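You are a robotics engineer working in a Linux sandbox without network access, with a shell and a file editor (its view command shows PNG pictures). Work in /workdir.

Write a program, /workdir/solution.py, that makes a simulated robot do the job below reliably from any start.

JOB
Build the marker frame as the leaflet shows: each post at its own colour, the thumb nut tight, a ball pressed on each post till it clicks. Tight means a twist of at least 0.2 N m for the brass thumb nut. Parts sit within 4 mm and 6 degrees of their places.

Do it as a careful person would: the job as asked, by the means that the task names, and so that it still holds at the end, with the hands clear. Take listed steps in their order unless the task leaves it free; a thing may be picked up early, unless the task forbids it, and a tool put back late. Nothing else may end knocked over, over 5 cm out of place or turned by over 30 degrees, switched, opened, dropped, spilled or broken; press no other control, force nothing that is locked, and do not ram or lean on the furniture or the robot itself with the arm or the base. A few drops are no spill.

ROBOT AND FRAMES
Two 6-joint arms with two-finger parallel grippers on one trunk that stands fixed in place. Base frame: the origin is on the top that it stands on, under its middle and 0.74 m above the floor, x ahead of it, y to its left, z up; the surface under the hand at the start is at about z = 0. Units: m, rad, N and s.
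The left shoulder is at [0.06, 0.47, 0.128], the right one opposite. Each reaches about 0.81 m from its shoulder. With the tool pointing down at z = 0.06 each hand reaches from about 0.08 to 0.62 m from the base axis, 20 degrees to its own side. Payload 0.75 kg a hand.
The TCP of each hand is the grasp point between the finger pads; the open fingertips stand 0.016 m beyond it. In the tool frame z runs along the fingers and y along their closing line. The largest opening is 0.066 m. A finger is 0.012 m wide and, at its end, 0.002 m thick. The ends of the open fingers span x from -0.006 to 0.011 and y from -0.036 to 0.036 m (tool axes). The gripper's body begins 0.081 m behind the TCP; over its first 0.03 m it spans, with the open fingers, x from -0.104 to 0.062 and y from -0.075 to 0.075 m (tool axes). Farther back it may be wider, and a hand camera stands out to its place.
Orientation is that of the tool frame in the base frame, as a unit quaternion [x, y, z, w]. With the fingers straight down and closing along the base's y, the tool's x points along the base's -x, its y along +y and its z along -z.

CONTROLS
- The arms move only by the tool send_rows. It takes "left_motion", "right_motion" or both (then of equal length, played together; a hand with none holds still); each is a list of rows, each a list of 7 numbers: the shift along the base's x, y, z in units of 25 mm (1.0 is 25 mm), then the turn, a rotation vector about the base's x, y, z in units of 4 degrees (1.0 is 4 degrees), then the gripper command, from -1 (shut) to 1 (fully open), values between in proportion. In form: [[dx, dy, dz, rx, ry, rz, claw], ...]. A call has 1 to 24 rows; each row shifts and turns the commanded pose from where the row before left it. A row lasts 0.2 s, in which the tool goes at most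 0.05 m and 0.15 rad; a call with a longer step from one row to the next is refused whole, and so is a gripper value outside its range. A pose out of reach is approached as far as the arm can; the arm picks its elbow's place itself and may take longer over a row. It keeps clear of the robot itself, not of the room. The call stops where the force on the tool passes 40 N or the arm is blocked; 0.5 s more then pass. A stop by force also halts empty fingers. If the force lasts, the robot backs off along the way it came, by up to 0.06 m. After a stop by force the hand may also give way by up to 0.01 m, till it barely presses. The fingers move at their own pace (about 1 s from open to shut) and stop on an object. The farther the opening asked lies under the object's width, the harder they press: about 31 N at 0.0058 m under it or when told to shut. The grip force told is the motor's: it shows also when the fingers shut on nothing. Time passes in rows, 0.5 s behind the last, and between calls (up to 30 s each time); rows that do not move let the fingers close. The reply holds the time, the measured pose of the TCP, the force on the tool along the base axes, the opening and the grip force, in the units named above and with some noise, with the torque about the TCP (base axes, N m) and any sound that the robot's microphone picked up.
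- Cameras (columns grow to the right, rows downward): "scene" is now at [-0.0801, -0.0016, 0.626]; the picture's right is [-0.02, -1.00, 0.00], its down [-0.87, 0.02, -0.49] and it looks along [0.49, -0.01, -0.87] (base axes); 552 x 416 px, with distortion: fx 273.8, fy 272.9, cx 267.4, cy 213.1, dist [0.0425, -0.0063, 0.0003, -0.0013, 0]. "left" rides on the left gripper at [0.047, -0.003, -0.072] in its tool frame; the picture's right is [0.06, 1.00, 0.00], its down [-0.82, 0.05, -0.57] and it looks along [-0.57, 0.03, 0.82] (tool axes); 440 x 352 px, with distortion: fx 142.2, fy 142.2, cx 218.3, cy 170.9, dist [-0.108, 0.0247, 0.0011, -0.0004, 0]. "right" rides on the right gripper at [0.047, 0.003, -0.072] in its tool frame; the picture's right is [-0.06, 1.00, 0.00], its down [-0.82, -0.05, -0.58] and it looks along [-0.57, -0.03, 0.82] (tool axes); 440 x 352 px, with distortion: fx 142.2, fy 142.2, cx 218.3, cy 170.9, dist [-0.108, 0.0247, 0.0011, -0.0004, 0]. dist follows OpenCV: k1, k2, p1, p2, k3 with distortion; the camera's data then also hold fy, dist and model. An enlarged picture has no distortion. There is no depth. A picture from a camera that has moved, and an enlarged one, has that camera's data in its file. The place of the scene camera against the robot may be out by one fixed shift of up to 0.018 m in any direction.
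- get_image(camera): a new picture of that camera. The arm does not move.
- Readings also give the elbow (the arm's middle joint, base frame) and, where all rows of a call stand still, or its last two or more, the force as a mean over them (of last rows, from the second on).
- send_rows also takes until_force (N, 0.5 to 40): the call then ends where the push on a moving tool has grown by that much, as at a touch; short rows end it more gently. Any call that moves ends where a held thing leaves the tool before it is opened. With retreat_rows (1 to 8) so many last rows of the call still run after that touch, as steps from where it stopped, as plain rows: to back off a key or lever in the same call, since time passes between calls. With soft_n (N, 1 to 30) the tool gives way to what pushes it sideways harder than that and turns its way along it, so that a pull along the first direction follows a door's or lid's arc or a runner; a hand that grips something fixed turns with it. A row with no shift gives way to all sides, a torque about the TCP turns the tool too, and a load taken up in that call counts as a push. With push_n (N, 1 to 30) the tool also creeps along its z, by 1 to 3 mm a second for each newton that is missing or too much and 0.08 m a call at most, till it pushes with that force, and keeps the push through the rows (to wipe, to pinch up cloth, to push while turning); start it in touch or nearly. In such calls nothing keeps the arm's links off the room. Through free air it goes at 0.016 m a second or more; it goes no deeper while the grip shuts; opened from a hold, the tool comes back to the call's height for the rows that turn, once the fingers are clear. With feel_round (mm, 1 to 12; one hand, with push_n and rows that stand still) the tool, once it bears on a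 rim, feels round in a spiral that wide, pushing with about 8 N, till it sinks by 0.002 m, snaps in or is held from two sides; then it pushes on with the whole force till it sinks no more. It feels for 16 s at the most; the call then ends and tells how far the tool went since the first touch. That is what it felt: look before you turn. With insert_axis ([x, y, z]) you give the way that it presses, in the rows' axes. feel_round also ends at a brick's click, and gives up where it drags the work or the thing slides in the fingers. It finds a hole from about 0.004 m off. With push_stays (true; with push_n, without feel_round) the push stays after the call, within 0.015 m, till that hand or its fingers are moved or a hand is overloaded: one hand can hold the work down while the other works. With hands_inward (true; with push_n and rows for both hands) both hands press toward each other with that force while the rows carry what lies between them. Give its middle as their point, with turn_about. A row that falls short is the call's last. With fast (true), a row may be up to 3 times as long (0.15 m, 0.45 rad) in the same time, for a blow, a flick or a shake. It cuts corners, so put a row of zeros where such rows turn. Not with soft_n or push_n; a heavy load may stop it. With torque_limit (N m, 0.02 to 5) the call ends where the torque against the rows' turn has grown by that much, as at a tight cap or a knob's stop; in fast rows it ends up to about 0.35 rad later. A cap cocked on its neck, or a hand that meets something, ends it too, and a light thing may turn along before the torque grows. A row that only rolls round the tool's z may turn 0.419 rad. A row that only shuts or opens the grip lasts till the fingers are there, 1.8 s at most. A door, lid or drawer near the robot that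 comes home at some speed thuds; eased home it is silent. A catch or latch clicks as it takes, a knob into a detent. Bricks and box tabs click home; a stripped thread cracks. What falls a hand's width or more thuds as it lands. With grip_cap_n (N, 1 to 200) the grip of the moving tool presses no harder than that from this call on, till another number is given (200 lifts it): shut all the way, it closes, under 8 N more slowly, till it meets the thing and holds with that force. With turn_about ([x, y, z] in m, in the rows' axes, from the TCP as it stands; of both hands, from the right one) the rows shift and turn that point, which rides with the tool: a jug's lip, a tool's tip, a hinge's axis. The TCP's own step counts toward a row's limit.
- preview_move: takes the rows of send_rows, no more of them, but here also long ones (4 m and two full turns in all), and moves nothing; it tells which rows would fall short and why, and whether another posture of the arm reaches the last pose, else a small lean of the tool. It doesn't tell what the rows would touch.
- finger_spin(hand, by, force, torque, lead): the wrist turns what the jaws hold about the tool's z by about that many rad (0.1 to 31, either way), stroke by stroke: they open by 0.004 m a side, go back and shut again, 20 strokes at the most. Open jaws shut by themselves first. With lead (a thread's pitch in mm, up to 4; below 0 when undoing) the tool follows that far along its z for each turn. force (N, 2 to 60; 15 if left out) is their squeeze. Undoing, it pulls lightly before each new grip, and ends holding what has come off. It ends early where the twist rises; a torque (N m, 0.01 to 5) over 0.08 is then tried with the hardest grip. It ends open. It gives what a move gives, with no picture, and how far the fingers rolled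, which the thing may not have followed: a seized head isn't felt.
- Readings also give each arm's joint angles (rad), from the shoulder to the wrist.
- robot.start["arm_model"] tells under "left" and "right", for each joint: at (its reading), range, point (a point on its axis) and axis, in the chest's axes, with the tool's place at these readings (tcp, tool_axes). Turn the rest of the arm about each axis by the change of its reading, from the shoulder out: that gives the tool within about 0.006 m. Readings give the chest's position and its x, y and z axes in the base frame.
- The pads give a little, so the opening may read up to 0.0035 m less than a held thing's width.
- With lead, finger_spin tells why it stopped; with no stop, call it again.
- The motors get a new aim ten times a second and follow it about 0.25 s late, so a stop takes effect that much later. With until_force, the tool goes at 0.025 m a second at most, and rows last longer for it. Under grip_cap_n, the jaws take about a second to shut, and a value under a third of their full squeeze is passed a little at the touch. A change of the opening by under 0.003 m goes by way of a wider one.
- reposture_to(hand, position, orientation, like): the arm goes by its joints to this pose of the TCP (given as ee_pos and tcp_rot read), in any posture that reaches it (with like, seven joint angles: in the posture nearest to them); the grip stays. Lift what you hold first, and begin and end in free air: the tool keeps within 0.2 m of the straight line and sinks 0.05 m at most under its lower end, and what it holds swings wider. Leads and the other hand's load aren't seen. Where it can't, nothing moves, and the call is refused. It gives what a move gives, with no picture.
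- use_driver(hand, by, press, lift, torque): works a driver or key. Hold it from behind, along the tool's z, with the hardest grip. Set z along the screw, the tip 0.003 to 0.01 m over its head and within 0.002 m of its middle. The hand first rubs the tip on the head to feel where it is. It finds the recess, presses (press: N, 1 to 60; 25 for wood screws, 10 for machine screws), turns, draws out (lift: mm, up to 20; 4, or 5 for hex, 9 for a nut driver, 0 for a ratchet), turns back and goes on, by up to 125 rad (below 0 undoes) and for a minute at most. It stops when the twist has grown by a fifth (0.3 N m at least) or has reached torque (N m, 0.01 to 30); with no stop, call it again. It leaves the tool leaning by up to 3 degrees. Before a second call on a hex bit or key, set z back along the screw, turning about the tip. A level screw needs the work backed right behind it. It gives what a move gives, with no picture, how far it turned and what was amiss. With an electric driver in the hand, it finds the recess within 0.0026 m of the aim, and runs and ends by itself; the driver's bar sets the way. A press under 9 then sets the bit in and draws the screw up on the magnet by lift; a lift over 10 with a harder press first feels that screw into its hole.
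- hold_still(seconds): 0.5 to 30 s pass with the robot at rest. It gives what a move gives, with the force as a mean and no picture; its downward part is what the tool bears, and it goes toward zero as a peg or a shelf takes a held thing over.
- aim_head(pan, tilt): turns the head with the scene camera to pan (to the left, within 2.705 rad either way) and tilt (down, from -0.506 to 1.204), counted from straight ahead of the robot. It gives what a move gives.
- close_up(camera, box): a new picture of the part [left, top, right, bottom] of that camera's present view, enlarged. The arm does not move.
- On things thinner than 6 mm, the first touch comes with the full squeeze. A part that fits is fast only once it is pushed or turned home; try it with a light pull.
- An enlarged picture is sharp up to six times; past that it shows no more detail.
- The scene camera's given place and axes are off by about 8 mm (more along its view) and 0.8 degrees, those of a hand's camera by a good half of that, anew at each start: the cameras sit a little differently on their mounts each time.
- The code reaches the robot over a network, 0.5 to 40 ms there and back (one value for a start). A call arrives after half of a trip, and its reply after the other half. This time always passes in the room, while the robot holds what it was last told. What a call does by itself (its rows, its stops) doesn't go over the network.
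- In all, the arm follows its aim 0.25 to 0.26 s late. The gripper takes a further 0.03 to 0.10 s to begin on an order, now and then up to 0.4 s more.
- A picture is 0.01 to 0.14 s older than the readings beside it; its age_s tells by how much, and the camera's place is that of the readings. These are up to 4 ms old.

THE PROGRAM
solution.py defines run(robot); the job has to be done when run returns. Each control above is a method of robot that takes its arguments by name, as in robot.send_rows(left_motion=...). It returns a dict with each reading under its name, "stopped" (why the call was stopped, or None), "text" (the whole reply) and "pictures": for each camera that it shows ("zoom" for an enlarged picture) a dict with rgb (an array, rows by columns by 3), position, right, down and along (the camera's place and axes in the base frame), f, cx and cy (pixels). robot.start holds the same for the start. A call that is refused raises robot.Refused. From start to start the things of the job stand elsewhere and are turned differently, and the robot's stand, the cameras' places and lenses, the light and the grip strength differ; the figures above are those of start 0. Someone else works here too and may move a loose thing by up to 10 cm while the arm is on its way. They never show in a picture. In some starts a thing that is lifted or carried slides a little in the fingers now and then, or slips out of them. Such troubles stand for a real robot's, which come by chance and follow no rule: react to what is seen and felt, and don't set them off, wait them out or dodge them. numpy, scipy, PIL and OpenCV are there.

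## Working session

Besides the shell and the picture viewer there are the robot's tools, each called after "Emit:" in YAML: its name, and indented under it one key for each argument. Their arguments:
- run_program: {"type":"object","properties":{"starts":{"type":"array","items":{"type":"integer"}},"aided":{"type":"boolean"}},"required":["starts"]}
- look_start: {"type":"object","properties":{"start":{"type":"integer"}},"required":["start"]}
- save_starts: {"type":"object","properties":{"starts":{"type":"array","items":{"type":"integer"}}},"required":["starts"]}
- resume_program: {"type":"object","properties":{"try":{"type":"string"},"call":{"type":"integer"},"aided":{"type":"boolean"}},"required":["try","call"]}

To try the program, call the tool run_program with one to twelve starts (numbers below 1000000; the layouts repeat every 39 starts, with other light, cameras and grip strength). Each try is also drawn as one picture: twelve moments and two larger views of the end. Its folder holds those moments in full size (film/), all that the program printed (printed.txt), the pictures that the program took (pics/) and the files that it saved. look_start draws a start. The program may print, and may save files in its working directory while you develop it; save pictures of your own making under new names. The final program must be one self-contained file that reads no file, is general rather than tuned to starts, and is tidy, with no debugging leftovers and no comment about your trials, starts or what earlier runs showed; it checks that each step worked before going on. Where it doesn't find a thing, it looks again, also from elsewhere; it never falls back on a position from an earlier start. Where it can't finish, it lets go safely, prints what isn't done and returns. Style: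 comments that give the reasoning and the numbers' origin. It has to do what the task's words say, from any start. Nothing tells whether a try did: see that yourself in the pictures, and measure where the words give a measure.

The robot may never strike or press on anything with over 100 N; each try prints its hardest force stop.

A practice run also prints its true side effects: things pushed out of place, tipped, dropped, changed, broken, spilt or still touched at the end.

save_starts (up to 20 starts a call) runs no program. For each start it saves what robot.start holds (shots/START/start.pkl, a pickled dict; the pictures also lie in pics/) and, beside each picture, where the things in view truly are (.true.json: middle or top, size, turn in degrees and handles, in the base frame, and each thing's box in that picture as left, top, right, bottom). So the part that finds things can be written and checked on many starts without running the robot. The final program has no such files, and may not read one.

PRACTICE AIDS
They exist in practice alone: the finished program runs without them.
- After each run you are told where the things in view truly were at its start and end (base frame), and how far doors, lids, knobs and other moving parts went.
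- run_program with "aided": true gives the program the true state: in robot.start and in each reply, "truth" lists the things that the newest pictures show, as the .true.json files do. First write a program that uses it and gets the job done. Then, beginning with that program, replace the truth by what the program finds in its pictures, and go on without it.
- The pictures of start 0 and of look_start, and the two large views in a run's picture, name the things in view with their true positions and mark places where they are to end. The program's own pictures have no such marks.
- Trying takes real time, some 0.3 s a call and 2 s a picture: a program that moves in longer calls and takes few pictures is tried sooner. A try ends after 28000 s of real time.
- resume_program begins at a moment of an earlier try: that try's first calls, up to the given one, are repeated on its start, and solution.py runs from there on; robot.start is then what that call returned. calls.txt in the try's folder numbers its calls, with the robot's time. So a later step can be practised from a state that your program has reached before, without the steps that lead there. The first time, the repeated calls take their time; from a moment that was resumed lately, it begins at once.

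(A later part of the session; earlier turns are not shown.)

```bash
cd /workdir && cat src/c_vision.py
```

```text
# ------------------------------------------------------------------- pictures

def ramp(value, zero, one):
    return np.clip((value - zero) / (one - zero), 0, 1)


# Hue, its tolerance (degrees), and the saturations over which a pixel goes from
# "not this paint" to "this paint". Bare wood shares the hue of yellow and
# brass but stays under a saturation of 0.42.
PAINTS = {"red": (0, 22, 0.25, 0.5), "blue": (222, 25, 0.2, 0.45), "yellow": (47, 18, 0.42, 0.62),
          "brass": (41, 20, 0.42, 0.62), "green": (100, 28, 0.3, 0.5)}


def likeness(colour, rgb, tinge=0.0):
    """From 0 to 1: how much white-balanced pixels look like the named surface.

    Paint seen at a grazing angle mirrors its surroundings and keeps only a
    tinge of its hue; `tinge` is the weight with which that counts as well.
    """
    shape = rgb.shape[:-1]
    hsv = cv2.cvtColor(np.float32(rgb).reshape(-1, 1, 3), cv2.COLOR_RGB2HSV)
    hue, saturation, value = (hsv[:, 0, i].reshape(shape) for i in range(3))
    saturation = saturation * value / (value + 6)  # near black, grain alone gives colour
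    if colour in PAINTS:
        middle, tolerance, low, high = PAINTS[colour]
        off = np.abs((hue - middle + 180) % 360 - 180)
        glare = 0.4 * tinge * (colour == "green") * ramp(saturation, 0.04, 0.1)  # on the level's glass
        return (ramp(off, tolerance, 0.6 * tolerance) * (ramp(saturation, low, high) + glare)
                + tinge * saturation * np.cos(off * DEG))
    if colour in ("grey", "neutral"):
        # Grey picks up a bluish cast in the shade, while the mat is only faintly green.
        weight = np.interp(hue, (50, 100, 160, 210, 290, 340), (1, 1.7, 1.7, 0.5, 0.5, 1))
        return ramp(saturation * weight, 0.24, 0.05) * (ramp(value, 40, 75) if colour == "grey" else 1)
    lightness = ramp(np.log(value + 10), np.log(15), np.log(265))
    return lightness if colour == "light" else 1 - lightness


class View:
    """A picture, its lens, and the pose of its camera (x right, y down, z along)."""

    def __init__(self, picture, gains=1.0):
        self.rgb = cv2.GaussianBlur(np.multiply(picture["rgb"], gains, dtype=np.float32), (0, 0), 0.7)
        self.size = np.array(self.rgb.shape[1::-1])
        self.focal = np.array([picture["f"], picture.get("fy", picture["f"])])
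        self.middle = np.array([picture["cx"], picture["cy"]]) - 0.5  # told from the corner
        self.lens = np.array(picture.get("dist", np.zeros(5)), float)
        axes = np.array([picture["right"], picture["down"], picture["along"]]).T
        self.frame = pose(picture["position"], Rotation.from_matrix(axes).as_matrix())
        self.riders = []  # what moves with the camera and blocks its sight, in its frame

    @property
    def eye(self):
        return self.frame[:3, 3]

    def project(self, points):
        local = (points - self.eye) @ self.frame[:3, :3]
        plane = np.clip(local[..., :2] / np.maximum(local[..., 2:], 1e-4), -4, 4)
        if self.lens.any():
            k1, k2, p1, p2, k3 = self.lens
            x, y = plane[..., 0], plane[..., 1]
            r2 = x * x + y * y
            radial = 1 + r2 * (k1 + r2 * (k2 + r2 * k3))
            plane = np.stack([x * radial + 2 * p1 * x * y + p2 * (r2 + 2 * x * x),
                             y * radial + 2 * p2 * x * y + p1 * (r2 + 2 * y * y)], -1)
        return plane * self.focal + self.middle

    def rays(self, pixels):
        plane = (np.asarray(pixels, float) - self.middle) / self.focal
        plane = cv2.undistortPoints(plane.reshape(-1, 1, 2), np.eye(3), self.lens).reshape(plane.shape)
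        return unit(np.concatenate([plane, np.ones_like(plane[..., :1])], -1)) @ self.frame[:3, :3].T

    def at_height(self, pixels, height):
        rays = self.rays(pixels)
        return self.eye + rays * ((height - self.eye[2]) / np.minimum(rays[..., 2:], -1e-3))

    def pixel_size(self, point):
        return max((point - self.eye) @ self.frame[:3, 2], 0.03) / self.focal[0]

    def inside(self, pixels, margin=0):
        return np.all((pixels >= margin) & (pixels <= self.size - 1 - margin), axis=-1)

    def sample(self, pixels):
        pixels = np.float32(pixels)
        grid = pixels.reshape(-1, pixels.shape[-2], 2)
        rgb = cv2.remap(self.rgb, grid, None, cv2.INTER_LINEAR, borderMode=cv2.BORDER_REPLICATE)
        return rgb.reshape(*pixels.shape[:-1], 3)

    def where(self, test):
        """The mask of the pixels whose colour passes a test, made in bands to spare memory."""
        return np.vstack([test(band) for band in np.array_split(self.rgb, 16)])

    def unhidden(self, points, things):
        rays, reach = unit(points - self.eye), norm(points - self.eye)
        clear = np.ones(len(points), bool)
        for thing in [*things, *(rider.at(self.frame @ rider.frame) for rider in self.riders)]:
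            clear &= thing.hit(self.eye, rays) > reach - 0.8 * MM
        return clear


# ------------------------------------------------------ fitting models to edges

class Outline:
    """The edges of a thing that a view should show, sampled every few pixels."""

    def __init__(self, view, thing, others=(), spacing=4):
        self.view = view
        rows, colours = [np.zeros((0, 9))], []
        eye = apply(inv(thing.frame), view.eye)
        for solid in thing.solids:
            step = spacing * view.pixel_size(apply(thing.frame, solid.centre))
            for colour, edge in solid.edges(eye, step) if solid.traced else ():
                rows.append(carried(thing.frame, edge))
                colours += [colour] * len(edge)
        points, along, out = np.hsplit(np.vstack(rows), 3)
        pixels = view.project(points)
        normals = unit(view.project(points + 1e-4 * along) - pixels)[:, ::-1] * [1, -1]
        normals *= np.sign(np.sum(normals * (view.project(points + 1e-4 * out) - pixels), 1))[:, None]
        keep = view.inside(pixels, 3) & view.unhidden(points + 1e-4 * out, [thing, *others])
        self.points, self.pixels, self.normals = points[keep], pixels[keep], normals[keep]
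        self.colours = np.array(colours, str)[keep]
        self.faint = np.zeros(len(self.points), bool)  # as is the dark bar before the dark plate
        for other in others:
            if (thing.kind, other.kind) == ("bar", "plate"):
                before = other.hit(view.eye, unit(self.points - view.eye)) < np.inf
                self.faint = before & (self.colours == "dark")

    def search(self, reach):
        """Rates every pixel up to `reach` along each normal as that point's edge."""
        side = 3  # pixels from an edge at which its two sides are judged
        self.steps = np.arange(-reach, reach + 1)
        steps = np.arange(-reach - side, reach + side + 1)
        strip = self.pixels[:, None] + steps[:, None] * self.normals[:, None]
        across = (self.normals[:, ::-1] * [1.2, -1.2])[:, None]
        rgb = sum(self.view.sample(strip + k * across) for k in (-1, 0, 1)) / 3
        slope = norm(rgb[:, 2:] - rgb[:, :-2])
        before, here, after = (slope[:, side - 1 + k:][:, :len(self.steps)] for k in (-1, 0, 1))
        self.offsets = self.steps + np.clip(
            0.5 * (after - before) / np.maximum(2 * here - before - after, 1e-3), -0.5, 0.5)
        self.rating = (here >= before) * (here >= after) * ramp(here, 2.5, 6) * here / (here + 12)
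        self.rating *= np.maximum(self.contrast(rgb[:, :-2 * side], rgb[:, 2 * side:]), 0)
        # An edge that cannot show, like black before something dark, says nothing either way.
        murky = rgb[:, [reach, reach + 2 * side]].max((1, 2)) <= 60
        self.telling = ~self.faint & ~(murky & (self.colours == "black"))

    def contrast(self, inner, outer):
        """From -1 to 1: how much more the inner side has the colour of each point's solid."""
        falls = np.zeros(inner.shape[:2])
        for colour in set(self.colours):
            mine = self.colours == colour
            on, off = inner[mine], outer[mine]
            if colour == "grey" and self.view.riders:  # in a hand's shadow, grey can be all but black
                colour = "neutral"
            change = norm(on - off) / (norm(on + off) + 20)  # to lighter or to darker
            fall = likeness(colour, on, 1) - likeness(colour, off, 1)
            fall /= 0.4 if colour in PAINTS else 0.15
            falls[mine] = {"varied": 8 * change - 0.25,
                           "neutral": np.maximum(5 * change - 0.25, fall),
                           "black": fall - 1}.get(colour, fall)  # black is darker than a shadow
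        return np.clip(falls - 0.05, -1, 1)

    def match(self, moved, spread):
        """For points shifted by `moved` pixels: the nearest good edges and their ratings."""
        rating = self.rating * np.exp(-0.5 * ((self.offsets - moved[:, None]) / spread) ** 2)
        best = np.arange(len(moved)), rating.argmax(1)
        return self.offsets[best], rating[best]

    def slopes(self, about):
        """Pixels along the normals for each shift, and each turn about a point."""
        arms = self.points - about
        moves = [np.broadcast_to(e, arms.shape) for e in np.eye(3)]
        moves += [np.cross(e, arms) for e in np.eye(3)]
        pixels = self.view.project(self.points + 1e-6 * np.array(moves))
        return np.sum((pixels - self.pixels) * self.normals, -1).T / 1e-6


class Fit:
    """Moves a guess till its edges lie on those in the views.

    `doubt` holds the standard deviations of the guess: three of shift, then
    three of turn. The result is the `thing`, the `count` of edge points that
    found their edge, their share of all (`support`), and a `merit` that also
    charges for the rest, so that different guesses can be compared.
    """

    def __init__(self, views, guess, doubt, others=()):
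        state = np.zeros(6)  # in units of the doubt
        self.thing = guess
        for attempt in range(5):
            self.support, self.count, self.merit = 0.0, 0, -np.inf
            outlines = [Outline(view, self.thing, others) for view in views]
            outlines = [outline for outline in outlines if len(outline.points)]
            if sum(len(outline.points) for outline in outlines) < 8:
                return
            slopes = np.vstack([outline.slopes(self.thing.place) for outline in outlines]) * doubt
            spread = np.clip(np.percentile(norm(slopes), 80), 2, 22) if attempt == 0 else 2.0
            for outline in outlines:
                outline.search(int(2.5 * spread) + 2)
            edges = outlines[0]
            edges.rating = np.vstack([outline.rating for outline in outlines])
            edges.offsets = np.vstack([outline.offsets for outline in outlines])
            # A wide search finds far edges, but can be lured off the right ones nearby.
            step, weights, misses = max(
                (self.settle(edges, slopes, state, spread / part) for part in (1, 2, 4, 8)
                 if spread / part >= 2), key=lambda result: result[1].sum() - 0.2 * norm(result[0]) ** 2)
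            state = state + step
            self.thing = guess.at(nudged(guess.frame, doubt * state))
            found = (weights > 0.08) & (np.abs(misses) < 1.2)
            self.count = found.sum()
            missed = np.sum(~found & np.hstack([outline.telling for outline in outlines]))
            self.support, self.merit = self.count / max(self.count + missed, 8), self.count - 0.7 * missed
            if attempt and np.abs(slopes @ step).max() < 1.0:
                break

    @staticmethod
    def settle(edges, slopes, state, spread):
        """Weighted least squares, looking for edges in an ever narrower band."""
        step = np.zeros(6)
        for width in np.geomspace(1.5 * spread, 1.0, 6 + int(spread)):
            offsets, weights = edges.match(slopes @ step, width)
            weighted = slopes.T * weights / width ** 2
            step = np.linalg.solve(weighted @ slopes + np.eye(6), weighted @ offsets - state)
        return step, weights, offsets - slopes @ step


def doubts(across, along, lean, spin):
    """Standard deviations for Fit from mm across and along z and degrees of lean and spin."""
    return np.array([across * MM, across * MM, along * MM, lean * DEG, lean * DEG, spin * DEG])


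def lattice(reach, step, axes=(EX, EY)):
    """Shifts of up to `reach` mm in steps of `step` mm."""
    ticks = np.arange(-(reach // step), reach // step + 1) * step * MM
    return np.array(list(itertools.product(ticks, repeat=len(axes)))) @ np.array(axes)


def seek(view, thing, reach, step, others=(), axes=(EX, EY)):
    """A coarse search over a lattice of shifts: the best merit, and the thing put there.

    Each outline point adds its contrast less 0.4, so that of two shapes the
    one wins that explains more edges, and one that claims edges in vain loses.
    """
    outline, shifts = Outline(view, thing, others, spacing=6), lattice(reach, step, axes)
    if len(outline.points) < 5:
        return -np.inf, thing
    pixels = view.project(outline.points[:, None] + shifts)
    side = outline.normals[:, None] * max(2.0, 0.8 * step * MM / view.pixel_size(thing.place))
    contrast = outline.contrast(view.sample(pixels - side), view.sample(pixels + side))
    merits = np.sum(contrast - 0.4, axis=0) - 10 * norm(shifts)
    return merits.max(), thing.at(shifted(thing.frame, shifts[merits.argmax()]))


def locate(views, guesses, reach, step, doubt, others=(), axes=(EX, EY), favour=0.0):
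    """The best fit that comes of some guesses, each up to `reach` mm off.

    The first guess is the likeliest: another must beat it by the share `favour` of its points.
    """
    first, *rest = (seek(views[0], guess, reach, step, others, axes) for guess in guesses)
    rest = [found for _, found in sorted(rest, key=lambda found: -found[0])[:4]]
    fits = [Fit(views, start, doubt, others) for start in (guesses[0], first[1], *rest)]
    return max(fits, key=lambda fit: fit.merit + favour * fit.count * (fit in fits[:2]))
```

```bash
cd /workdir && cat src/d_arm.py src/e_planning.py
```

```text
# ------------------------------------------------------------------- the arms

WIDE = 66 * MM
ROW_UNITS = np.array([25 * MM] * 3 + [4 * DEG] * 3)
CRANK = np.arctan2(0.06, 0.3)  # the elbow lies 0.06 m ahead of the 0.3 m upper arm's line
# Friction gives each joint a dead band. These are its half widths, measured by
# stepping to and fro, in rad; the shoulder's is per metre of reach.
DEAD_BAND = np.array([1.6, 23, 3.8, 1.4, 1.7, 1.6]) * 1e-3


class Setback(Exception):
    """A step did not go as planned, and the table has to be looked at anew."""


class Unclear(Setback):
    """It is not known how a part sits in the fingers."""


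def close_up(robot, camera, view, points, gains):
    """An enlarged picture that frames the points, as the camera's plain view has them."""
    pixels = np.clip(view.project(points), 0, view.size)
    low, high = pixels.min(0), pixels.max(0)
    size = view.size * np.clip(np.max((high - low) / view.size), 1 / 6, 1)
    corner = np.clip((low + high - size) / 2, 0, view.size - size)
    box = [int(round(edge)) for edge in (*corner, *(corner + size))]
    return View(robot.close_up(camera=camera, box=box)["pictures"]["zoom"], gains)


class Arm:
    """One arm. Poses are true ones: the read joints plus their calibrated offsets."""

    def __init__(self, robot, side):
        self.robot, self.side = robot, side
        model, chest = robot.start["arm_model"][side], np.array(robot.start["chest position"])
        chain = np.array([*model["point"][1::2], model["tcp"]]) + chest
        self.shoulder = chain[0]
        self.upper, self.fore, self.hand = norm(np.diff(chain, axis=0))
        self.limits = np.delete(model["range"], 2, axis=0).T + [[0.02], [-0.02]]  # lows, highs
        tool = pose(chain[-1], Rotation.from_matrix(np.transpose(model["tool_axes"])).as_matrix())
        self.joints = self.aim = self.inverse(tool)  # as read, and as ordered
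        self.offsets = np.zeros(6)
        self.camera = View(robot.start["pictures"][side])
        self.mount = self.told_mount = inv(tool) @ self.camera.frame
        self.gains = 1.0
        self.jaws = self.width = min(robot.start[side + "_gripper_width"], WIDE)  # ordered, and read
        self.held = None  # a thing in the tool's frame
        self.heard, self.upthrust = "", 0.0

    def forward(self, joints):
        waist = rot(EZ * joints[0])
        upper = waist @ rot(EY * (joints[1] + CRANK))
        fore = waist @ rot(EY * (joints[1] + joints[2]))
        turn = fore @ rot(EZ * joints[3]) @ rot(EY * joints[4]) @ rot(EZ * joints[5])
        links = self.upper * upper + self.fore * fore + self.hand * turn
        return pose(self.shoulder + links[:, 2], turn)

    def inverse(self, tool, least_bend=0.2):
        """Joint angles with the elbow up; out of reach, the arm comes out nearly straight."""
        wrist = tool[:3, 3] - self.hand * tool[:3, 2] - self.shoulder
        bend = np.arccos(np.clip((wrist @ wrist - self.upper ** 2 - self.fore ** 2)
                                 / (2 * self.upper * self.fore), -1, np.cos(least_bend)))
        upper = np.arctan2(norm(wrist[:2]), wrist[2]) - np.arctan2(
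            self.fore * np.sin(bend), self.upper + self.fore * np.cos(bend))
        waist = np.arctan2(wrist[1], wrist[0])
        rest = (rot(EZ * waist) @ rot(EY * (upper + bend))).T @ tool[:3, :3]
        return np.array([waist, upper - CRANK, bend + CRANK, np.arctan2(rest[1, 2], rest[0, 2]),
                         tilt(rest), np.arctan2(rest[2, 1], -rest[2, 0])])

    @property
    def tool(self):
        return self.forward(self.joints + self.offsets)

    @property
    def load(self):
        return self.held.at(self.tool @ self.held.frame)

    def band(self, joints):
        reach = norm((self.forward(joints)[:3, 3] - self.shoulder)[:2])
        return DEAD_BAND * [1, min(reach, 0.55), 1, 1, 1, 1]

    def read(self, reply):
        """Takes in a reply's readings. Returns why its call ended early, if it did."""
        turn = Rotation.from_quat(reply[self.side + "_tcp_rot"]).as_matrix()
        self.joints = self.inverse(pose(reply[self.side + "_ee_pos"], turn), least_bend=0)
        stopped = next((reply[key] for key in reply if "out of reach" in key), reply["stopped"])
        if stopped:
            self.aim = self.joints
        self.width = reply[self.side + "_gripper_width"]
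        self.upthrust = reply[self.side + "_ft_force"][2]
        self.heard += "".join(row for row in reply["text"].splitlines() if row.startswith("heard"))
        if self.held and self.width < 0.5 * GRIPS[self.held.kind].width * MM:
            kind, self.held = self.held.kind, None
            raise Setback(f"the fingers have lost the {kind}")
        return stopped

    def rebase(self, share=1.0, scatter=0.0):
        """Puts a miss that friction does not explain down to sag, so the next move makes it up."""
        lead, band = self.aim - self.joints, self.band(self.joints) + scatter
        self.aim = self.aim - share * (lead - np.clip(lead, -band, band))

    def send(self, steps, **options):
        """Sends steps of the tool, a row each. Returns why they were stopped, if they were."""
        rows = [[*map(float, step / ROW_UNITS), float(2 * self.jaws / WIDE - 1)] for step in steps]
        for first in range(0, len(rows), 24):
            motion = {self.side + "_motion": rows[first:first + 24]}
            try:
                reply = self.robot.send_rows(**motion, **options)
            except self.robot.Refused as why:
                self.aim = self.joints
                raise Setback(f"a move of the {self.side} arm was refused: {why}") from why
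            if stopped := self.read(reply):
                return stopped
        return None

    def follow(self, path):
        """Plays joint angles, a row each, leading every joint by its dead band."""
        last, lead, tools = self.joints, np.zeros(6), [self.forward(self.aim)]
        for joints in path - self.offsets:
            lead = np.clip(lead + (joints - last) / 1e-3, -1, 1)
            last, self.aim = joints, np.clip(joints + lead * self.band(joints), *self.limits)
            tools.append(self.forward(self.aim))
        stopped = self.send([gap(a, b) for a, b in zip(tools, tools[1:])])
        if stopped:
            raise Setback(f"the {self.side} arm was stopped: {stopped}")

    def line(self, start, goal, pace):
        """Joint angles along a straight line, `pace` mm or 5 degrees apart."""
        step = gap(start, goal)
        count = int(max(norm(step[:3]) / (pace * MM), norm(step[3:]) / (5 * DEG))) + 1
        return np.array([self.inverse(nudged(start, step * (i + 1) / count)) for i in range(count)])

    def glide(self, goal, pace=12):
        self.follow(self.line(self.tool, goal, pace))

    def lift(self, height):
        self.glide(shifted(self.tool, EZ * height), pace=6)

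    def home_in(self, goal, within, pace=8):
        """Goes straight to a pose in free air, and corrects till it is `within` so many mm.

        Every move lands about 0.5 mm off at random, so only part of a miss is made up.
        Friction alone reads as up to 7 N; at twice that the hand bears on something.
        """
        for _ in range(6):
            self.glide(goal, pace)
            if self.upthrust > 14:
                break
            self.rebase(0.6)
            if norm(gap(self.tool, goal)[:3] * [1, 1, 0.5]) < within * MM:
                break

    def press(self, force, rows=8, **options):
        self.send([np.zeros(6)] * rows, push_n=force, insert_axis=[0, 0, -1], **options)
        self.rebase()

    def roll(self, to, pace=0.4, **options):
        """Turns the last joint alone to an angle, `pace` rad a row at most."""
        angle = to - self.joints[5]
        count = int(abs(angle) / pace) + 1
        step = np.r_[0, 0, 0, self.forward(self.aim)[:3, 2] * angle / count]
        self.aim = self.aim + np.r_[np.zeros(5), angle]
        return self.send([step] * count, **options)

    def grip(self, opening):
        self.jaws = min(opening, WIDE)
        self.send([np.zeros(6)])

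    def look(self, *sights):
        """A picture for each set of points, enlarged to frame them."""
        self.read(self.robot.hold_still(seconds=0.5))  # the joints creep just after a move
        self.rebase(scatter=2e-3)
        self.camera.frame = self.tool @ self.mount
        views = [close_up(self.robot, self.side, self.camera, points, self.gains) for points in sights]
        for view in views:
            view.frame, view.riders = self.camera.frame, [fingers(self.width).at(inv(self.mount))]
        return views


# ------------------------------------------------------------------- planning

def cloud(x, y, z, step):
    """Points that fill a box given in mm."""
    ticks = [np.linspace(a, b, int(np.ceil(abs(b - a) / step)) + 1) for a, b in (x, y, z)]
    return np.array(list(itertools.product(*ticks))) * MM


def filled(thing, margin):
    """Points that fill a thing's bounding box, grown by `margin` mm."""
    corners = thing.at(pose()).bounds(margin) / MM
    return apply(thing.frame, cloud(*zip(corners[0], corners[-1]), 15))


@functools.cache
def hand_cloud(opening):
    """Points on the hand in the tool's frame. The body's spans are those of its data sheet."""
    half, points = opening / 2 / MM, []
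    for z in np.arange(16, -81, -6):
        front, back, thick = (np.interp(z, (-50, -16, 16), sizes)
                              for sizes in ((26, 14.5, 8.3), (-26, -13.4, -1.7), (22, 16.5, 2)))
        points += [cloud((back, front), (side * half, side * (half + thick)), (z, z), 9)
                   for side in (1, -1)]
    return np.vstack([*points,
                      cloud((32, 62), (-15, 15), (-68, -81), 10),  # camera
                      cloud((-35, 35), (-75, 75), (-81, -111), 12),  # rail
                      cloud((-104, 62), (-30, 30), (-81, -111), 12),  # bracket
                      cloud((-45, 45), (-45, 45), (-111, -240), 30)])  # motor and wrist


SIGHT_LINE = np.linspace((47, 0, -72), (12, 0, -4), 20) * MM  # from a hand's camera to its fingertips


class Relief:
    """The height of whatever stands on the table, as a map of 2 mm cells.

    The hand always comes and goes vertically, so a pose that clears the map
    can also be approached and left.
    """
    CELL, CORNER, SHAPE = 2 * MM, np.array([-0.2, -0.9]), (450, 900)

    def __init__(self, things, clutter):
        heights = clutter.copy()
        for thing in things:
            cells = np.array(self.cells(thing.bounds(2)))
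            window = tuple(slice(low, high + 1) for low, high in zip(cells.min(1), cells.max(1)))
            ground = self.ground(window)
            eye = np.array([*thing.place[:2], 100.0])  # so far up that the rays are vertical
            tops = eye[2] - thing.hit(eye, unit(ground.reshape(-1, 3) - eye))
            heights[window] = np.maximum(heights[window], tops.reshape(ground.shape[:2]))
        self.bare, self.tight, self.roomy = heights, grown(heights, 1), grown(heights, 6)

    @classmethod
    def ground(cls, window=np.s_[:450, :900]):
        flat = np.moveaxis(np.mgrid[window], 0, -1) * cls.CELL + cls.CORNER
        return np.dstack([flat, np.zeros(flat.shape[:2])])

    @classmethod
    def cells(cls, points):
        cells = np.rint((points[..., :2] - cls.CORNER) / cls.CELL).astype(int)
        return tuple(np.moveaxis(np.clip(cells, 0, np.array(cls.SHAPE) - 1), -1, 0))

    def clearance(self, points):
        """The least height of the points over the map, and over all within 12 mm of them."""
        cells = self.cells(points)
        return (points[:, 2] - self.tight[cells]).min(), (points[:, 2] - self.roomy[cells]).min()

    def crowding(self, arm, tool, hand):
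        """A cost for things near the hand's points or in its camera's way; infinite if they touch."""
        points, sight = apply(tool, hand), apply(tool, SIGHT_LINE)
        cells = self.cells(points)
        if np.any(points[:, 2] < self.tight[cells]) or (room := leeway(arm, tool, hand)) < -10 * MM:
            return np.inf
        return (0.3 * np.sqrt(np.sum(points[:, 2] < self.roomy[cells] + 10 * MM))
                + 2 * np.any(sight[:, 2] < self.tight[self.cells(sight)])
                + 40 * ramp(room / MM, 10, -10) ** 2)


def leeway(arm, tool, hand):
    """How far the hand's points keep from the zone around its base that the arm will not enter.

    Previews show that zone as 116 mm in radius, give or take 8, and 83 mm
    high. The arm goes by its joints as they are read.
    """
    points = apply(arm.forward(arm.inverse(tool) - arm.offsets), hand)
    return np.maximum(norm((points - arm.shoulder)[:, :2]) - 116 * MM, points[:, 2] - 83 * MM).min()


def grown(image, cells):
    return cv2.dilate(image, cv2.getStructuringElement(cv2.MORPH_ELLIPSE, (2 * cells + 1,) * 2))


def strain(arm, tool):
    """A cost for a pose near the arm's limits or its singular postures; infinite beyond them.

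    With the elbow at 0.55 rad, 9 mm of reach are left for corrections.
    """
    joints = arm.inverse(tool)
    low, high = arm.limits + arm.offsets
    room = np.minimum(joints - np.maximum(low + 0.1, [-2.2, -1.2, 0.55, -1.9, 0.35, -3]),
                      np.minimum(high - 0.1, [2.2, 1.2, 2.8, 1.9, 3, 3]) - joints)
    if room.min() < 0:
        return np.inf
    return np.sum(ramp(room, 0.4, 0) ** 2) * 2 + 0.5 * joints[3] ** 2 + 0.03 * joints[5] ** 2


def sweep(arm, start, end):
    """Joint angles between two postures, at most 30 mm and 0.1 rad of the tool apart."""
    tools = [arm.forward(joints) for joints in np.linspace(start, end, 9)]
    steps = np.array([gap(a, b) for a, b in zip(tools, tools[1:])])
    count = int(8 * max(norm(steps[:, :3]).max() / (30 * MM), norm(steps[:, 3:]).max() / 0.1)) + 1
    return np.linspace(start, end, count + 1)[1:]


def raised(arm, tool, height):
    """The pose lifted to a height, and drawn toward the shoulder as far as elbow and wrist need."""
    tool = shifted(tool, EZ * max(height - tool[2, 3], 0))
    inward = unit((arm.shoulder - tool[:3, 3] + arm.hand * tool[:3, 2]) * [1, 1, 0])
    for _ in range(60):
        joints = arm.inverse(tool)
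        if joints[2] > 0.55 and joints[4] - arm.offsets[4] < arm.limits[1, 4] - 0.03:
            break
        tool = shifted(tool, 2 * MM * inward)
    return tool


def tucked(arm, waist):
    """The posture with the hand 0.25 m out and 0.25 m up, above everything on the table."""
    return arm.inverse(pointing_down(arm.shoulder * [1, 1, 0] + 0.25 * (heading(waist) + EZ), waist))


def travel(arm, goal, relief):
    """Up, across and down to a pose, no higher than it takes to pass 20 mm over everything."""
    points = hand_cloud(max(arm.jaws, arm.width))
    if arm.held:
        points = np.vstack([points, filled(arm.held, 5)])
    start = arm.tool
    for height in np.arange(max(start[2, 3], goal[2, 3]), 0.26, 15 * MM).tolist() + [None]:
        first, last = (raised(arm, end, height or 0.22) for end in (start, goal))
        stops = [arm.inverse(first), arm.inverse(last)]
        # A wide swing at full reach would pass over what stands beside the job.
        if height is None or stops[0][0] * stops[1][0] < 0:
            stops[1:1] = [tucked(arm, stop[0]) for stop in stops]
        across = np.vstack([sweep(arm, a, b) for a, b in zip(stops, stops[1:])])
        fine = np.vstack([np.linspace(a, b, 4) for a, b in zip([stops[0], *across], across)])
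        if all(min(relief.clearance(apply(tool, points))[1], leeway(arm, tool, points)) > 20 * MM
               for tool in map(arm.forward, fine)):
            break
    arm.follow(np.vstack([arm.line(start, first, 20), across, arm.line(last, goal, 20)]))
    arm.rebase()
    if norm(gap(arm.tool, goal)[:3]) > 4 * MM:
        arm.home_in(goal, 3)


def park(arm, relief):
    """Clears the job and the head's view: an empty hand swings out to its own side as well."""
    goal = arm.forward(tucked(arm, arm.joints[0] if arm.held else np.sign(arm.shoulder[1]) * 1.1))
    if norm(gap(arm.tool, goal)[:3]) > 30 * MM:
        travel(arm, goal, relief)


def overhead(arm, spot, height, relief):
    """The cheapest (cost, pose) at a height over a spot from which the hand's camera looks at it."""
    ways = []
    for yaw, lean, _ in USUAL:
        tool = pointing_down(spot, yaw, lean)
        sight = (tool @ arm.mount)[:3, 2]
        tool = shifted(tool, height * sight / sight[2])
        ways.append((strain(arm, tool) + relief.crowding(arm, tool, hand_cloud(WIDE))
                     + 8 * norm(sight[:2]) ** 2, tool))
    return cheapest(ways)


Move = collections.namedtuple("Move", "cost arm thing held rest", defaults=[None] * 4)
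NO_MOVE = Move(np.inf)
YAWS = np.arange(-180, 180, 15) * DEG
LEANS = np.array([-45, -38, -25, -12, 0, 12, 22, 32, 42, 50]) * DEG
# The hand's yaw, lean and sideways slant for a grasp: the usual ones, and those for a tight corner.
USUAL = list(itertools.product(YAWS, LEANS, [0]))
CRAMPED = list(itertools.product([*YAWS, *YAWS + 7.5 * DEG], LEANS, np.arange(-16, 17, 8) * DEG))
JAW_ROOM = 14 * MM  # by so much the jaws are wider than a thing while they come and go
PAD = np.array([2.5, 0, 10.5]) * MM  # the spot between the pads that a thing is pinched at
REGRASP = 5  # the cost of setting a thing down and taking it up again


def cheapest(ways, default=None):
    return min(ways, key=lambda way: way[0], default=default)


def grasps(arm, thing, relief, failed, angles):
    """The cheapest Move for each distinct way of holding a thing.

    Tool poses near `failed` ones cost more, so that a retry differs.
    """
    grip, corners, found = GRIPS[thing.kind], thing.corners, {}
    hand = hand_cloud(grip.width * MM + JAW_ROOM)
    for (rank, spot), (yaw, lean, slant) in itertools.product(enumerate(grip.spots), angles):
        turn = pointing_down(thing.place, yaw, lean)[:3, :3]
        if thing.kind == "bar":
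            closing = thing.frame[:3, 1] * np.sign(turn[:, 1] @ thing.frame[:3, 1])
        else:
            closing = unit(turn[:, 1] - (turn[:, 1] @ thing.axis) * thing.axis)
        if closing @ turn[:, 1] < np.cos(14 * DEG) or slant and thing.kind in POST_LENGTHS:
            continue
        turn = rot(swing(turn[:, 1], closing)) @ turn @ rot(EX * slant)
        # The nut goes on the wrist's axis, and a ball deep in, as it touches each pad in one point.
        pad = {"nut": PAD if lean else PAD * EZ, "ball": PAD - 4 * MM * EZ}.get(thing.kind, PAD)
        tool = pose(apply(thing.frame, np.multiply(spot, MM)) - turn @ pad, turn)
        cost = strain(arm, tool) + strain(arm, shifted(tool, 30 * MM * EZ))
        # The bar's raised end could come right before the camera.
        if cost < np.inf and norm(corners - apply(tool, SIGHT_LINE[0])).min() > 30 * MM:
            # A thin or low thing is pinched a little above its spot, to spare the table.
            rise = np.clip(1.5 * MM - relief.clearance(apply(tool, hand))[0], 0, 4 * MM)
            tool = shifted(tool, rise * EZ)
            cost += relief.crowding(arm, tool, hand) + 2 * rank + 0.5 * rise / MM
            cost += lean ** 2 + 12 * abs(slant)
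            for miss in (gap(tool, other) for other in failed):
                cost += (norm(miss[:3]) < 20 * MM) * (1 + 2 * (norm(miss[3:]) < 40 * DEG))
            held = thing.at(inv(tool) @ thing.frame)
            way = rank, lean, slant == 0, held.frame[0, 0 if thing.kind == "bar" else 2] > -0.01
            found[way] = cheapest([found.get(way, NO_MOVE), Move(cost, arm, thing, held)])
    return sorted((move for move in found.values() if move.arm), key=lambda move: move.cost)


def centred(held):
    """A thing in the tool's frame, as the shut jaws leave it: midway between them, and
    square to them unless they have pinched it at a slant, by its edges."""
    spot = apply(held.frame, np.multiply(GRIPS[held.kind].spots[0], MM))
    if held.kind == "bar":
        turn = swing(held.frame[:3, 1], EY * np.sign(held.frame[1, 1]))
    else:
        turn = swing(held.axis, unit(held.axis * [1, 0, 1])) * (held.kind != "ball")
    return held.at(shifted(turned(held.frame, turn * (norm(turn) < 6 * DEG), spot), -EY * spot[1]))


def placement(arm, held, goal, relief, on_table=False):
    """The cheapest (cost, pose) for a held thing, among the spins that its goal allows."""
    hand, best = hand_cloud(GRIPS[held.kind].width * MM + JAW_ROOM), (np.inf, goal)
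    for spin in YAWS if on_table or held.kind != "bar" else [0]:
        frame = turned(goal, spin * EZ, apply(goal, held.solids[0].centre))
        tool = frame @ inv(held.frame)
        cost = strain(arm, tool) + strain(arm, shifted(tool, 30 * MM * EZ))
        if cost < best[0] and not (on_table and relief.roomy[relief.cells(filled(held.at(frame), 0))].any()):
            best = cheapest([best, (cost + relief.crowding(arm, tool, hand), frame)])
    return best


def awkwardness(held):
    """A cost for seating a part that is held so; infinite where it cannot be done."""
    lean = np.arctan2(-held.axis[0], -held.axis[2])
    slanted = abs(held.axis[1]) > np.sin(6 * DEG)
    # The nut has to turn about the wrist's axis, and the camera has to see a ball's stem.
    if {"nut": slanted or abs(lean) > 5 * DEG, "ball": lean < 0}.get(held.kind, slanted):
        return np.inf
    return 4 * (lean - GRIPS[held.kind].lean * DEG) ** 2


def tipped(thing, angle, spot):
    """The thing tipped on to a tilt in degrees, the way that it leans, and resting on a spot."""
    axis = np.cos(angle * DEG) * EZ + np.sin(angle * DEG) * heading(np.arctan2(*thing.axis[1::-1]))
    return thing.at(turned(thing.frame, swing(thing.axis, axis), spot)).resting(spot)


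# From so many degrees off a tilt, a squat part rocks into it, which spares the hand a steep lean.
ROCKING = {("nut", 0): 22, ("nut", 90): 6, ("level", 0): 22, ("level", 90): 15}


def setting_down(move, angle, spot, relief):
    """The Move continued to where the thing rests on the table, at a tilt in degrees."""
    thing = move.held.at(pointing_down(spot, 0) @ move.held.frame)
    lean = tilt(thing.frame) / DEG - angle
    angle += np.sign(lean) * np.clip(abs(lean) - 28, 0, ROCKING.get((thing.kind, angle), 0))
    goal = tipped(thing, angle, spot).frame
    cost, rest = placement(move.arm, move.held, goal, relief, on_table=True)
    return move._replace(cost=move.cost + cost, rest=rest)


def settled(thing):
    """A thing that is let go on the table, as it comes to rest."""
    angle = min(RESTS[thing.kind], key=lambda angle: abs(angle * DEG - tilt(thing.frame)))
    return tipped(thing, angle, thing.footing * [1, 1, 0])


def steady_tilts(kind):
    """The tilts at which a part can be left on the table; a post would topple if stood up."""
    return RESTS[kind][kind in POST_LENGTHS:3]


class Planner:
    """Finds the first Move on a part's way to its seat.

    Where no arm can take it there at once, it is set down on the way: within
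    the other arm's reach, or turned by the quarter turn that a wrist can lean.
    """

    def __init__(self, arms, relief, failed):
        self.arms, self.relief, self.failed, self.known = arms, relief, failed, {}

    def spots(self):
        """Well spaced free places on the table, roomy ones that both arms reach first."""
        ground, spots = Relief.ground(), []
        room = cv2.distanceTransform(np.uint8(self.relief.bare <= 0), cv2.DIST_L2, 5) * Relief.CELL
        far = np.max([norm((ground - arm.shoulder)[..., :2]) for arm in self.arms], axis=0)
        rank = np.where((room > 28 * MM) & (ground[..., 0] > 0.06), far - 4 * np.minimum(room, 0.05), np.inf)
        while len(spots) < 14 and rank.min() < np.inf:
            spots.append(ground[np.unravel_index(rank.argmin(), rank.shape)])
            rank[norm(ground - spots[-1]) < 0.07] = np.inf
        return spots

    def moves(self, thing, thorough):
        """The ways to take a thing up; if `thorough`, odd ones too where no usual one is good."""
        if thing not in self.known:
            for angles in (USUAL, CRAMPED)[:1 + thorough]:
                self.known[thing] = [move for arm in self.arms if norm(thing.footing - arm.shoulder) < 0.81
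                                     for move in grasps(arm, thing, self.relief, self.failed, angles)]
                if cheapest(self.known[thing], NO_MOVE).cost < 8:
                    break
        return self.known[thing]

    def route(self, thing, seat, stops, bound=np.inf, first=True):
        """The cheapest way with at most so many stops, if it costs under `bound`."""
        moves, best = self.moves(thing, first), Move(bound)
        for move in moves:
            if (cost := move.cost + awkwardness(move.held)) < best.cost:
                cost += placement(move.arm, move.held, seat, self.relief)[0]
                best = cheapest([best, move._replace(cost=cost)])
        if not stops:
            return best
        # A stop leaves the thing more upright; only the first may just get it out of a tight place.
        now, tilts = tilt(thing.frame) / DEG, steady_tilts(thing.kind)
        for angle in [tilts[0], *(angle for angle in tilts[1:] if angle < now + (15 if first else -15))]:
            ways = (cheapest((setting_down(move, angle, spot, self.relief) for move in moves
                              if move.cost + REGRASP < best.cost), NO_MOVE) for spot in self.spots)
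            for way in itertools.islice((way for way in ways if way.cost < np.inf), 10 if stops == 1 else 4):
                if (cost := way.cost + REGRASP) + 1 < best.cost:
                    onward = self.route(settled(thing.at(way.rest)), seat, stops - 1, best.cost - cost - 1, False)
                    if onward.arm:
                        best = way._replace(cost=cost + onward.cost)
        return best
```

```bash
cd /workdir && cat src/f_calibration.py src/g_survey.py
```

```text
# ---------------------------------------------------------------- calibration

def finger_shot(arm):
    arm.camera.frame = arm.told_mount
    view = close_up(arm.robot, arm.side, arm.camera, CUBE * [25, 52, 20] * MM, 1.0)
    view.frame = arm.told_mount
    return view


def find_mount(arm, shots):
    """Where the camera sits on the hand, from how it sees the fingertips.

    In the mean of shots from several poses the fingers stand out from any background.
    """
    view, hand = copy.copy(shots[0]), fingers(arm.width)
    view.rgb = np.mean([shot.rgb for shot in shots], axis=0)
    for reach, step in ((18, 2), (3, 0.75)):
        _, hand = seek(view, hand, reach, step, axes=view.frame[:3, :3].T)
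    fit = Fit([view], hand, doubts(1.5, 1.5, 0.4, 0.4))
    if fit.support < 0.7:
        raise Setback(f"the {arm.side} camera does not make out its fingers")
    return inv(fit.thing.frame) @ arm.told_mount


def viewpoints(arm, target):
    """Four different postures from which the hand points at a target, 0.2 m or more up."""
    way = (target - arm.shoulder) * [1, 1, 0]
    ahead, far = unit(way), min(norm(way) - 0.06, 0.52)
    for reach, aside, height, spin in ((far - 0.04, 0, 0.19, 0),
                                       (far, 0.09, 0.2, 50), (far, -0.09, 0.2, -50),
                                       (np.clip(far - 0.2, 0.22, 0.4), 0, 0.26, 0)):
        place = arm.shoulder * [1, 1, 0] + reach * ahead + aside * np.cross(EZ, ahead) + height * EZ
        tool = pointing_down(place, np.arctan2(way[1], way[0]) - spin * DEG)
        yield turned(tool, 0.85 * swing(-EZ, unit(target - place)), place)


def calibrate(sightings, mounts, plate):
    """Finds the joint offsets, camera mounts and plate pose that explain all sightings.

    A sighting is (arm, read joints, the plate's pose in the camera's frame). The
    plate lies flat on the table, which ties down the heights and the tilts.
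    Returns the plate's pose, and by how much each sighting still misses it.
    """
    arms = list(mounts)
    # How far each unknown may be off: the plate's x, y and heading as the head
    # saw it, then per arm six joints and the mount as the fingertips gave it.
    scale = np.r_[12 * MM, 12 * MM, DEG, np.tile(np.r_[[2 * DEG] * 6, doubts(0.3, 0.3, 0.4, 0.4)], len(arms))]

    def misfit(state):
        shift, spin, rest = np.split(state * scale, [2, 3])
        frame = nudged(plate, np.r_[shift, 0, 0, 0, spin])
        for arm, (offsets, mount) in zip(arms, rest.reshape(-1, 2, 6)):
            arm.offsets, arm.mount = offsets, nudged(pose(), mount) @ mounts[arm]
        misses = np.array([gap(frame, arm.forward(joints + arm.offsets) @ arm.mount @ seen)
                           for arm, joints, seen in sightings])
        return np.r_[state, np.ravel(misses / doubts(0.5, 0.5, 0.2, 0.15))], frame, norm(misses[:, :3])

    state = least_squares(lambda state: misfit(state)[0], np.zeros(len(scale)), loss="soft_l1", f_scale=3).x
    return misfit(state)[1:]


# ---------------------------------------------------------- finding the things

SHARP = 1000  # focal length of the head's panorama: about 0.7 mm a pixel on the table
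UPRIGHT = 0.1  # parts mostly stand upright: another way must fit better by this share


def within_reach(points):
    return (np.abs(points[..., 0] - 0.24) < 0.33) & (np.abs(points[..., 1]) < 0.72)


class Head:
    def __init__(self, robot):
        self.robot, self.gains = robot, 1.0

    def aim(self, pan):
        self.robot.aim_head(pan=pan, tilt=1.13)  # sees from the mast's foot to past the arms' reach
        self.picture = self.robot.get_image(camera="scene")["pictures"]["scene"]
        self.camera = View(self.picture)

    def tiles(self):
        size = self.camera.size
        pixels = np.mgrid[0:size[0]:60j, 0:size[1]:60j].reshape(2, -1).T
        pixels = pixels[within_reach(self.camera.at_height(pixels, 0))]
        low, span = pixels.min(0), np.ptp(pixels, axis=0)
        counts = np.int32(span / size * SHARP / self.camera.focal + 0.7)
        for cell in np.ndindex(*counts):
            corners = low + (cell + np.array([[0], [1]])) * span / counts
            if np.all((pixels > corners[0]) & (pixels < corners[1]), axis=1).any():
                box = np.clip(corners + [[-4], [4]], 0, size).astype(int).ravel().tolist()
                yield self.robot.close_up(camera="scene", box=box)["pictures"]["zoom"]

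    def look(self):
        """The table in one sharp picture, pieced together from close-ups."""
        zoom = SHARP / self.camera.focal[0]
        size, middle = np.int32(self.camera.size * zoom), self.camera.middle * zoom
        rgb = np.zeros((size[1], size[0], 3), np.uint8)
        for tile in self.tiles():
            scale = SHARP / tile["f"]
            shift = middle - 0.5 - scale * (np.array([tile["cx"], tile["cy"]]) - 0.5)
            cv2.warpAffine(np.uint8(tile["rgb"]), np.c_[scale * np.eye(2), shift], tuple(size), rgb,
                           cv2.INTER_LINEAR, cv2.BORDER_TRANSPARENT)
        view = View({**self.picture, "rgb": rgb, "f": SHARP, "fy": SHARP, "cx": middle[0],
                     "cy": middle[1], "dist": np.zeros(5)}, self.gains)
        view.frame = self.camera.frame
        return view


def white_balance(view, plate):
    """The gains under which the plate's white arrow has no colour cast."""
    arrow = apply(plate.frame, cloud((-68, -46), (-4, 4), (14.6, 14.6), 2))
    white = np.median(view.sample(view.project(arrow)), axis=0)
    return np.clip(white.mean() / (white + 1e-3), 0.85, 1.15)


def silhouette(view, things, but=()):
    """The pixels that the things cover, but for some solids, with 3 mm to spare."""
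    mask = np.zeros(view.rgb.shape[:2], np.uint8)
    for thing in things:
        for solid in thing.solids:
            if solid not in but:
                hull = cv2.convexHull(np.int32(view.project(apply(thing.frame, solid.corners))))
                cv2.fillConvexPoly(mask, hull, 1)
                cv2.polylines(mask, [hull], True, 1, int(6 * MM / view.pixel_size(thing.place)) + 1)
    return mask > 0


def opened(mask, radius, regrown=None):
    """What is left of a mask where a disc of that radius fits into it."""
    core = cv2.distanceTransform(np.uint8(mask), cv2.DIST_L2, 5) > radius
    return cv2.distanceTransform(np.uint8(~core), cv2.DIST_L2, 5) <= (regrown or radius)


def blobs(mask, least):
    """The pixels of each patch of a mask with at least so many, largest first."""
    count, labels, stats, _ = cv2.connectedComponentsWithStats(np.uint8(mask))
    for label in sorted(range(1, count), key=lambda label: -stats[label, 4]):
        x, y, width, height, area = stats[label]
        if area >= least:
            yield np.argwhere(labels[y:y + height, x:x + width] == label)[:, ::-1] + [x, y]


def rests(kind):
    """A part in all the ways that it can rest at the origin, upright first."""
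    return [part(kind, pose(turn=rot(EZ * yaw) @ rot(EY * angle * DEG))).resting(np.zeros(3))
            for angle in RESTS[kind]
            for yaw in (YAWS[::1 if kind in POST_LENGTHS else 2] if angle % 180 else [0])]


def least_support(thing):
    """The share of its outline that has to show; a ball's shaded side melts into the mat."""
    return 0.4 if thing.kind == "ball" else 0.55


class Survey:
    """One view of the table from above, sorted by colour."""

    def __init__(self, view):
        self.view = view
        self.per_mm = MM / view.pixel_size(view.at_height(view.middle, 0))
        self.cells = view.project(Relief.ground())
        # The mat is the commonest colour; shadows change its brightness but not its tint.
        seen = view.inside(self.cells) & within_reach(Relief.ground())
        mat = np.median(view.sample(self.cells)[seen], axis=0)
        self.bright = view.where(lambda rgb: rgb.mean(2) > 0.6 * mat.mean())

        def matches(rgb):
            light = rgb.mean(2) / mat.mean()
            tint = rgb / (light[..., None] + 1e-3)
            return (norm(tint - mat) < 0.65 * norm(mat - mat.mean())) & (light > 0.25)

        alike = view.where(matches)
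        _, labels, stats, _ = cv2.connectedComponentsWithStats(np.uint8(alike), connectivity=4)
        self.mat = alike & (stats[:, 4] > (50 * self.per_mm) ** 2)[labels]

    def mask(self, colour):
        mask = self.view.where(lambda rgb: likeness(colour, rgb) > 0.4) & ~self.mat
        if colour == "grey":  # half a ball's width sorts out rims, pins and blurred edges
            return opened(mask & self.bright, 5 * self.per_mm)
        return opened(mask, 1.2 * self.per_mm)

    def blobs(self, mask, least=60):
        """Patches of at least so many square mm; the smallest, a short post, shows 200."""
        return [blob for blob in blobs(mask, least * self.per_mm ** 2)
                if within_reach(self.view.at_height(blob.mean(0), 0.02))]

    def by_marks(self, thing, known, reach, doubt, height=0.0):
        """Finds the plate or the bar, from red and yellow patches as far apart as its own."""
        marks, spots = [], []
        for paint in ("red", "yellow"):
            marks.append(next(solid.centre for solid in thing.solids if solid.colour == paint))
            unpainted = [solid for other in known for solid in other.solids if solid.colour != paint]
            patches = self.blobs(self.mask(paint) & ~silhouette(self.view, known, but=unpainted))
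            spots.append([self.view.at_height(patch.mean(0), height + marks[-1][2]) for patch in patches])
        red, yellow = marks
        guesses = []
        for a, b in itertools.product(*spots):
            if abs(norm(a - b) - norm(red - yellow)) < reach * MM:
                yaw = np.arctan2(*(a - b)[1::-1]) - np.arctan2(*(red - yellow)[1::-1])
                guesses += [thing.at(pose((a + b - turn @ (red + yellow)) / 2, turn))
                            for turn in (rot(EZ * (yaw + off * DEG)) for off in (-5, 0, 5))]
        if guesses:
            fit = locate([self.view], guesses, reach, 3, doubt, known)
            fit = Fit([self.view], fit.thing, doubt, known)
            if fit.support > 0.5:
                return fit.thing
        return None

    def boards(self):
        """The wooden rack (0.18 m long) and tray (0.21 m) that the parts come on."""
        ground = Relief.ground() + EZ * (RACK_TOP + TRAY_TOP) / 2 * MM
        hue, saturation, value = cv2.split(
            cv2.cvtColor(self.view.sample(self.view.project(ground)), cv2.COLOR_RGB2HSV))
        wood = (np.abs(hue - 40) < 18) & (np.abs(saturation - 0.3) < 0.17) & within_reach(ground)
        wood &= value > 0.85 * np.median(value[within_reach(ground)])
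        wood = ~opened(~opened(wood, 1.5), 4)  # closes the gaps that the posts cut
        for cells in blobs(wood, 0.015 / Relief.CELL ** 2):
            middle, size, angle = cv2.minAreaRect(np.float32(cells[:, ::-1]))
            x, y = np.array(size) * Relief.CELL / MM / 2
            if max(x, y) < 120:
                kind, top = ("rack", RACK_TOP) if max(x, y) < 98 else ("tray", TRAY_TOP)
                place = np.r_[np.array(middle) * Relief.CELL + Relief.CORNER, 0]
                yield Thing(kind, [box("wood", (-x, x), (-y, y), (0, top))],
                            pose(place, rot(EZ * angle * DEG)))

    def strange(self, known):
        return ~self.mat & ~silhouette(self.view, known)

    def clutter(self, known):
        """Heights for whatever else is there. Nothing is taken to be steeper than the
        leaflet on its stand, which rises 3 mm for each mm that it covers."""
        strange = cv2.remap(np.uint8(self.strange(known)), np.float32(self.cells), None,
                            cv2.INTER_NEAREST, borderValue=1)
        depth = cv2.distanceTransform(np.uint8(opened(strange, 3)), cv2.DIST_L2, 5) * Relief.CELL
        return np.minimum(3 * depth, 0.3)

    def parts(self, known, floors):
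        """The small parts that account for patches of their colours which nothing known does."""
        # The leaflet and the furniture have such patches too, but well within something bulky.
        found, bulky = [], opened(self.strange(known), 20 * self.per_mm, 36 * self.per_mm)
        for colour, kinds in (("red", ["red"]), ("blue", ["blue"]), ("green", ["level"]),
                              ("brass", ["yellow", "nut"]), ("grey", ["ball"])):
            mask = self.mask(colour)
            mask &= ~silhouette(self.view, known + found, but=[floor.solids[0] for floor in floors])
            least = 220 if colour == "grey" else 60  # grey is common: half a ball has to show
            patches = self.blobs(mask, least)
            while patches:
                patch = patches.pop(0)
                if bulky[patch[:, 1], patch[:, 0]].mean() > 0.9:
                    continue
                fit = self.explain(patch, kinds, floors, known + found)
                rest = np.zeros_like(mask)
                rest[patch[:, 1], patch[:, 0]] = True
                rest &= ~silhouette(self.view, [fit.thing])
                if fit.support > least_support(fit.thing) and rest.sum() < 0.65 * len(patch):
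                    found.append(fit.thing)
                    patches = self.blobs(rest, least) + patches
        return found

    def explain(self, blob, kinds, floors, known):
        """The best fit to a patch among all the ways that those kinds of part can rest."""
        reach, fits = min(0.6 * norm(blob - blob.mean(0)).max() / self.per_mm + 2, 30), []
        for kind in kinds:
            guesses = [guess for thing in rests(kind) for guess in self.grounded(thing, blob.mean(0), floors)]
            if kind in POST_LENGTHS:
                # In one view, a post in the rack looks like one that lies pointing away.
                fit = locate([self.view], guesses[:1], reach, 2, doubts(2, 1, 2, 1), known)
                if fit.support > least_support(fit.thing) and fit.thing.place[2] > 2 * MM:
                    return fit
            fits.append(locate([self.view], guesses, reach, 2, doubts(2, 1, 3, 6), known, favour=UPRIGHT))
        return max(fits, key=lambda fit: fit.merit)

    def grounded(self, thing, pixel, floors):
        """The thing with its middle on a pixel's ray, on each floor that is there, highest first."""
        def covers(floor, spot):
            return floor.hit(spot + EZ, -EZ[None])[0] < np.inf

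        middle, spots = apply(thing.frame, thing.solids[0].centre), []
        for floor in sorted(floors, key=lambda floor: -floor.top):
            racked = floor.kind == "rack" and thing.kind in POST_LENGTHS and not tilt(thing.frame)
            spot = self.view.at_height(pixel, floor.top - racked * RACK_HOLES * MM + middle[2])
            spots += [spot] if covers(floor, spot) else []
        on_table = self.view.at_height(pixel, middle[2])
        if not (spots and any(covers(floor, on_table) for floor in floors)):
            spots.append(on_table)
        return [thing.at(shifted(thing.frame, spot - middle)) for spot in spots]


class Table:
    """All that is known of the things on the table."""

    def __init__(self, body):
        self.body, self.plate, self.built, self.skew = body, None, [], 0.0
        self.boards, self.loose = [], []
        self.clutter = np.zeros(Relief.SHAPE, np.float32)

    def seat(self, step):
        """A part's pose on the plate. The bar has some play, and takes along all that is on it."""
        return pose(turn=rot(EZ * self.skew * (step.seat[2] >= HEAD_TOP * MM))) @ pose(step.seat)

    def site(self, but=None):
        """The plate with all that is built on it, as one thing."""
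        added = [Placed(solid, self.seat(step))
                 for step in self.built if step is not but for solid in SOLIDS[step.kind]]
        return Thing("plate", SOLIDS["plate"] + added, self.plate)

    def seated(self, step, proud=0.0):
        return part(step.kind, self.plate @ self.seat(step) @ pose(EZ * proud))

    def take_back(self, step):
        self.built = [other for other in self.built if other is not step]
        self.skew *= step.kind != "bar"

    def things(self, but=None):
        site = [] if self.plate is None else [self.site()]
        return [thing for thing in site + self.boards + self.loose + self.body if thing is not but]

    def relief(self, but=None):
        return Relief(self.things(but), self.clutter)

    def update(self, view):
        """Takes in the head's view: checks what was known, and finds what was not."""
        survey, doubt = Survey(view), doubts(3, 0.5, 0.2, 2)
        fit = Fit([view], self.site().at(flat(self.plate)), doubt)
        site = fit.thing if fit.support > 0.5 else survey.by_marks(fit.thing, [], 42, doubt)
        if not site:
            raise Setback("the plate is not to be seen")
        self.plate, self.boards = flat(site.frame), list(survey.boards())
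        self.loose = [thing for thing in self.loose if
                      locate([view], [thing], 4, 2, doubts(1.5, 1, 2, 2), self.things(thing)).support
                      > least_support(thing)]
        self.discover(survey)
        self.clutter = survey.clutter(self.things())

    def discover(self, survey):
        for height in (0, HEAD_TOP * MM):  # the bar may have been left on top of the plate
            if not any(known.kind == "bar" for known in self.loose + self.built):
                bar = survey.by_marks(part("bar", pose()), self.things(), 24, doubts(4, 8, 6, 3), height)
                self.loose += [bar] if bar else []
        deck = Thing("deck", SOLIDS["plate"][:1], self.plate)
        self.loose += survey.parts(self.things(), [deck, *self.boards])
```

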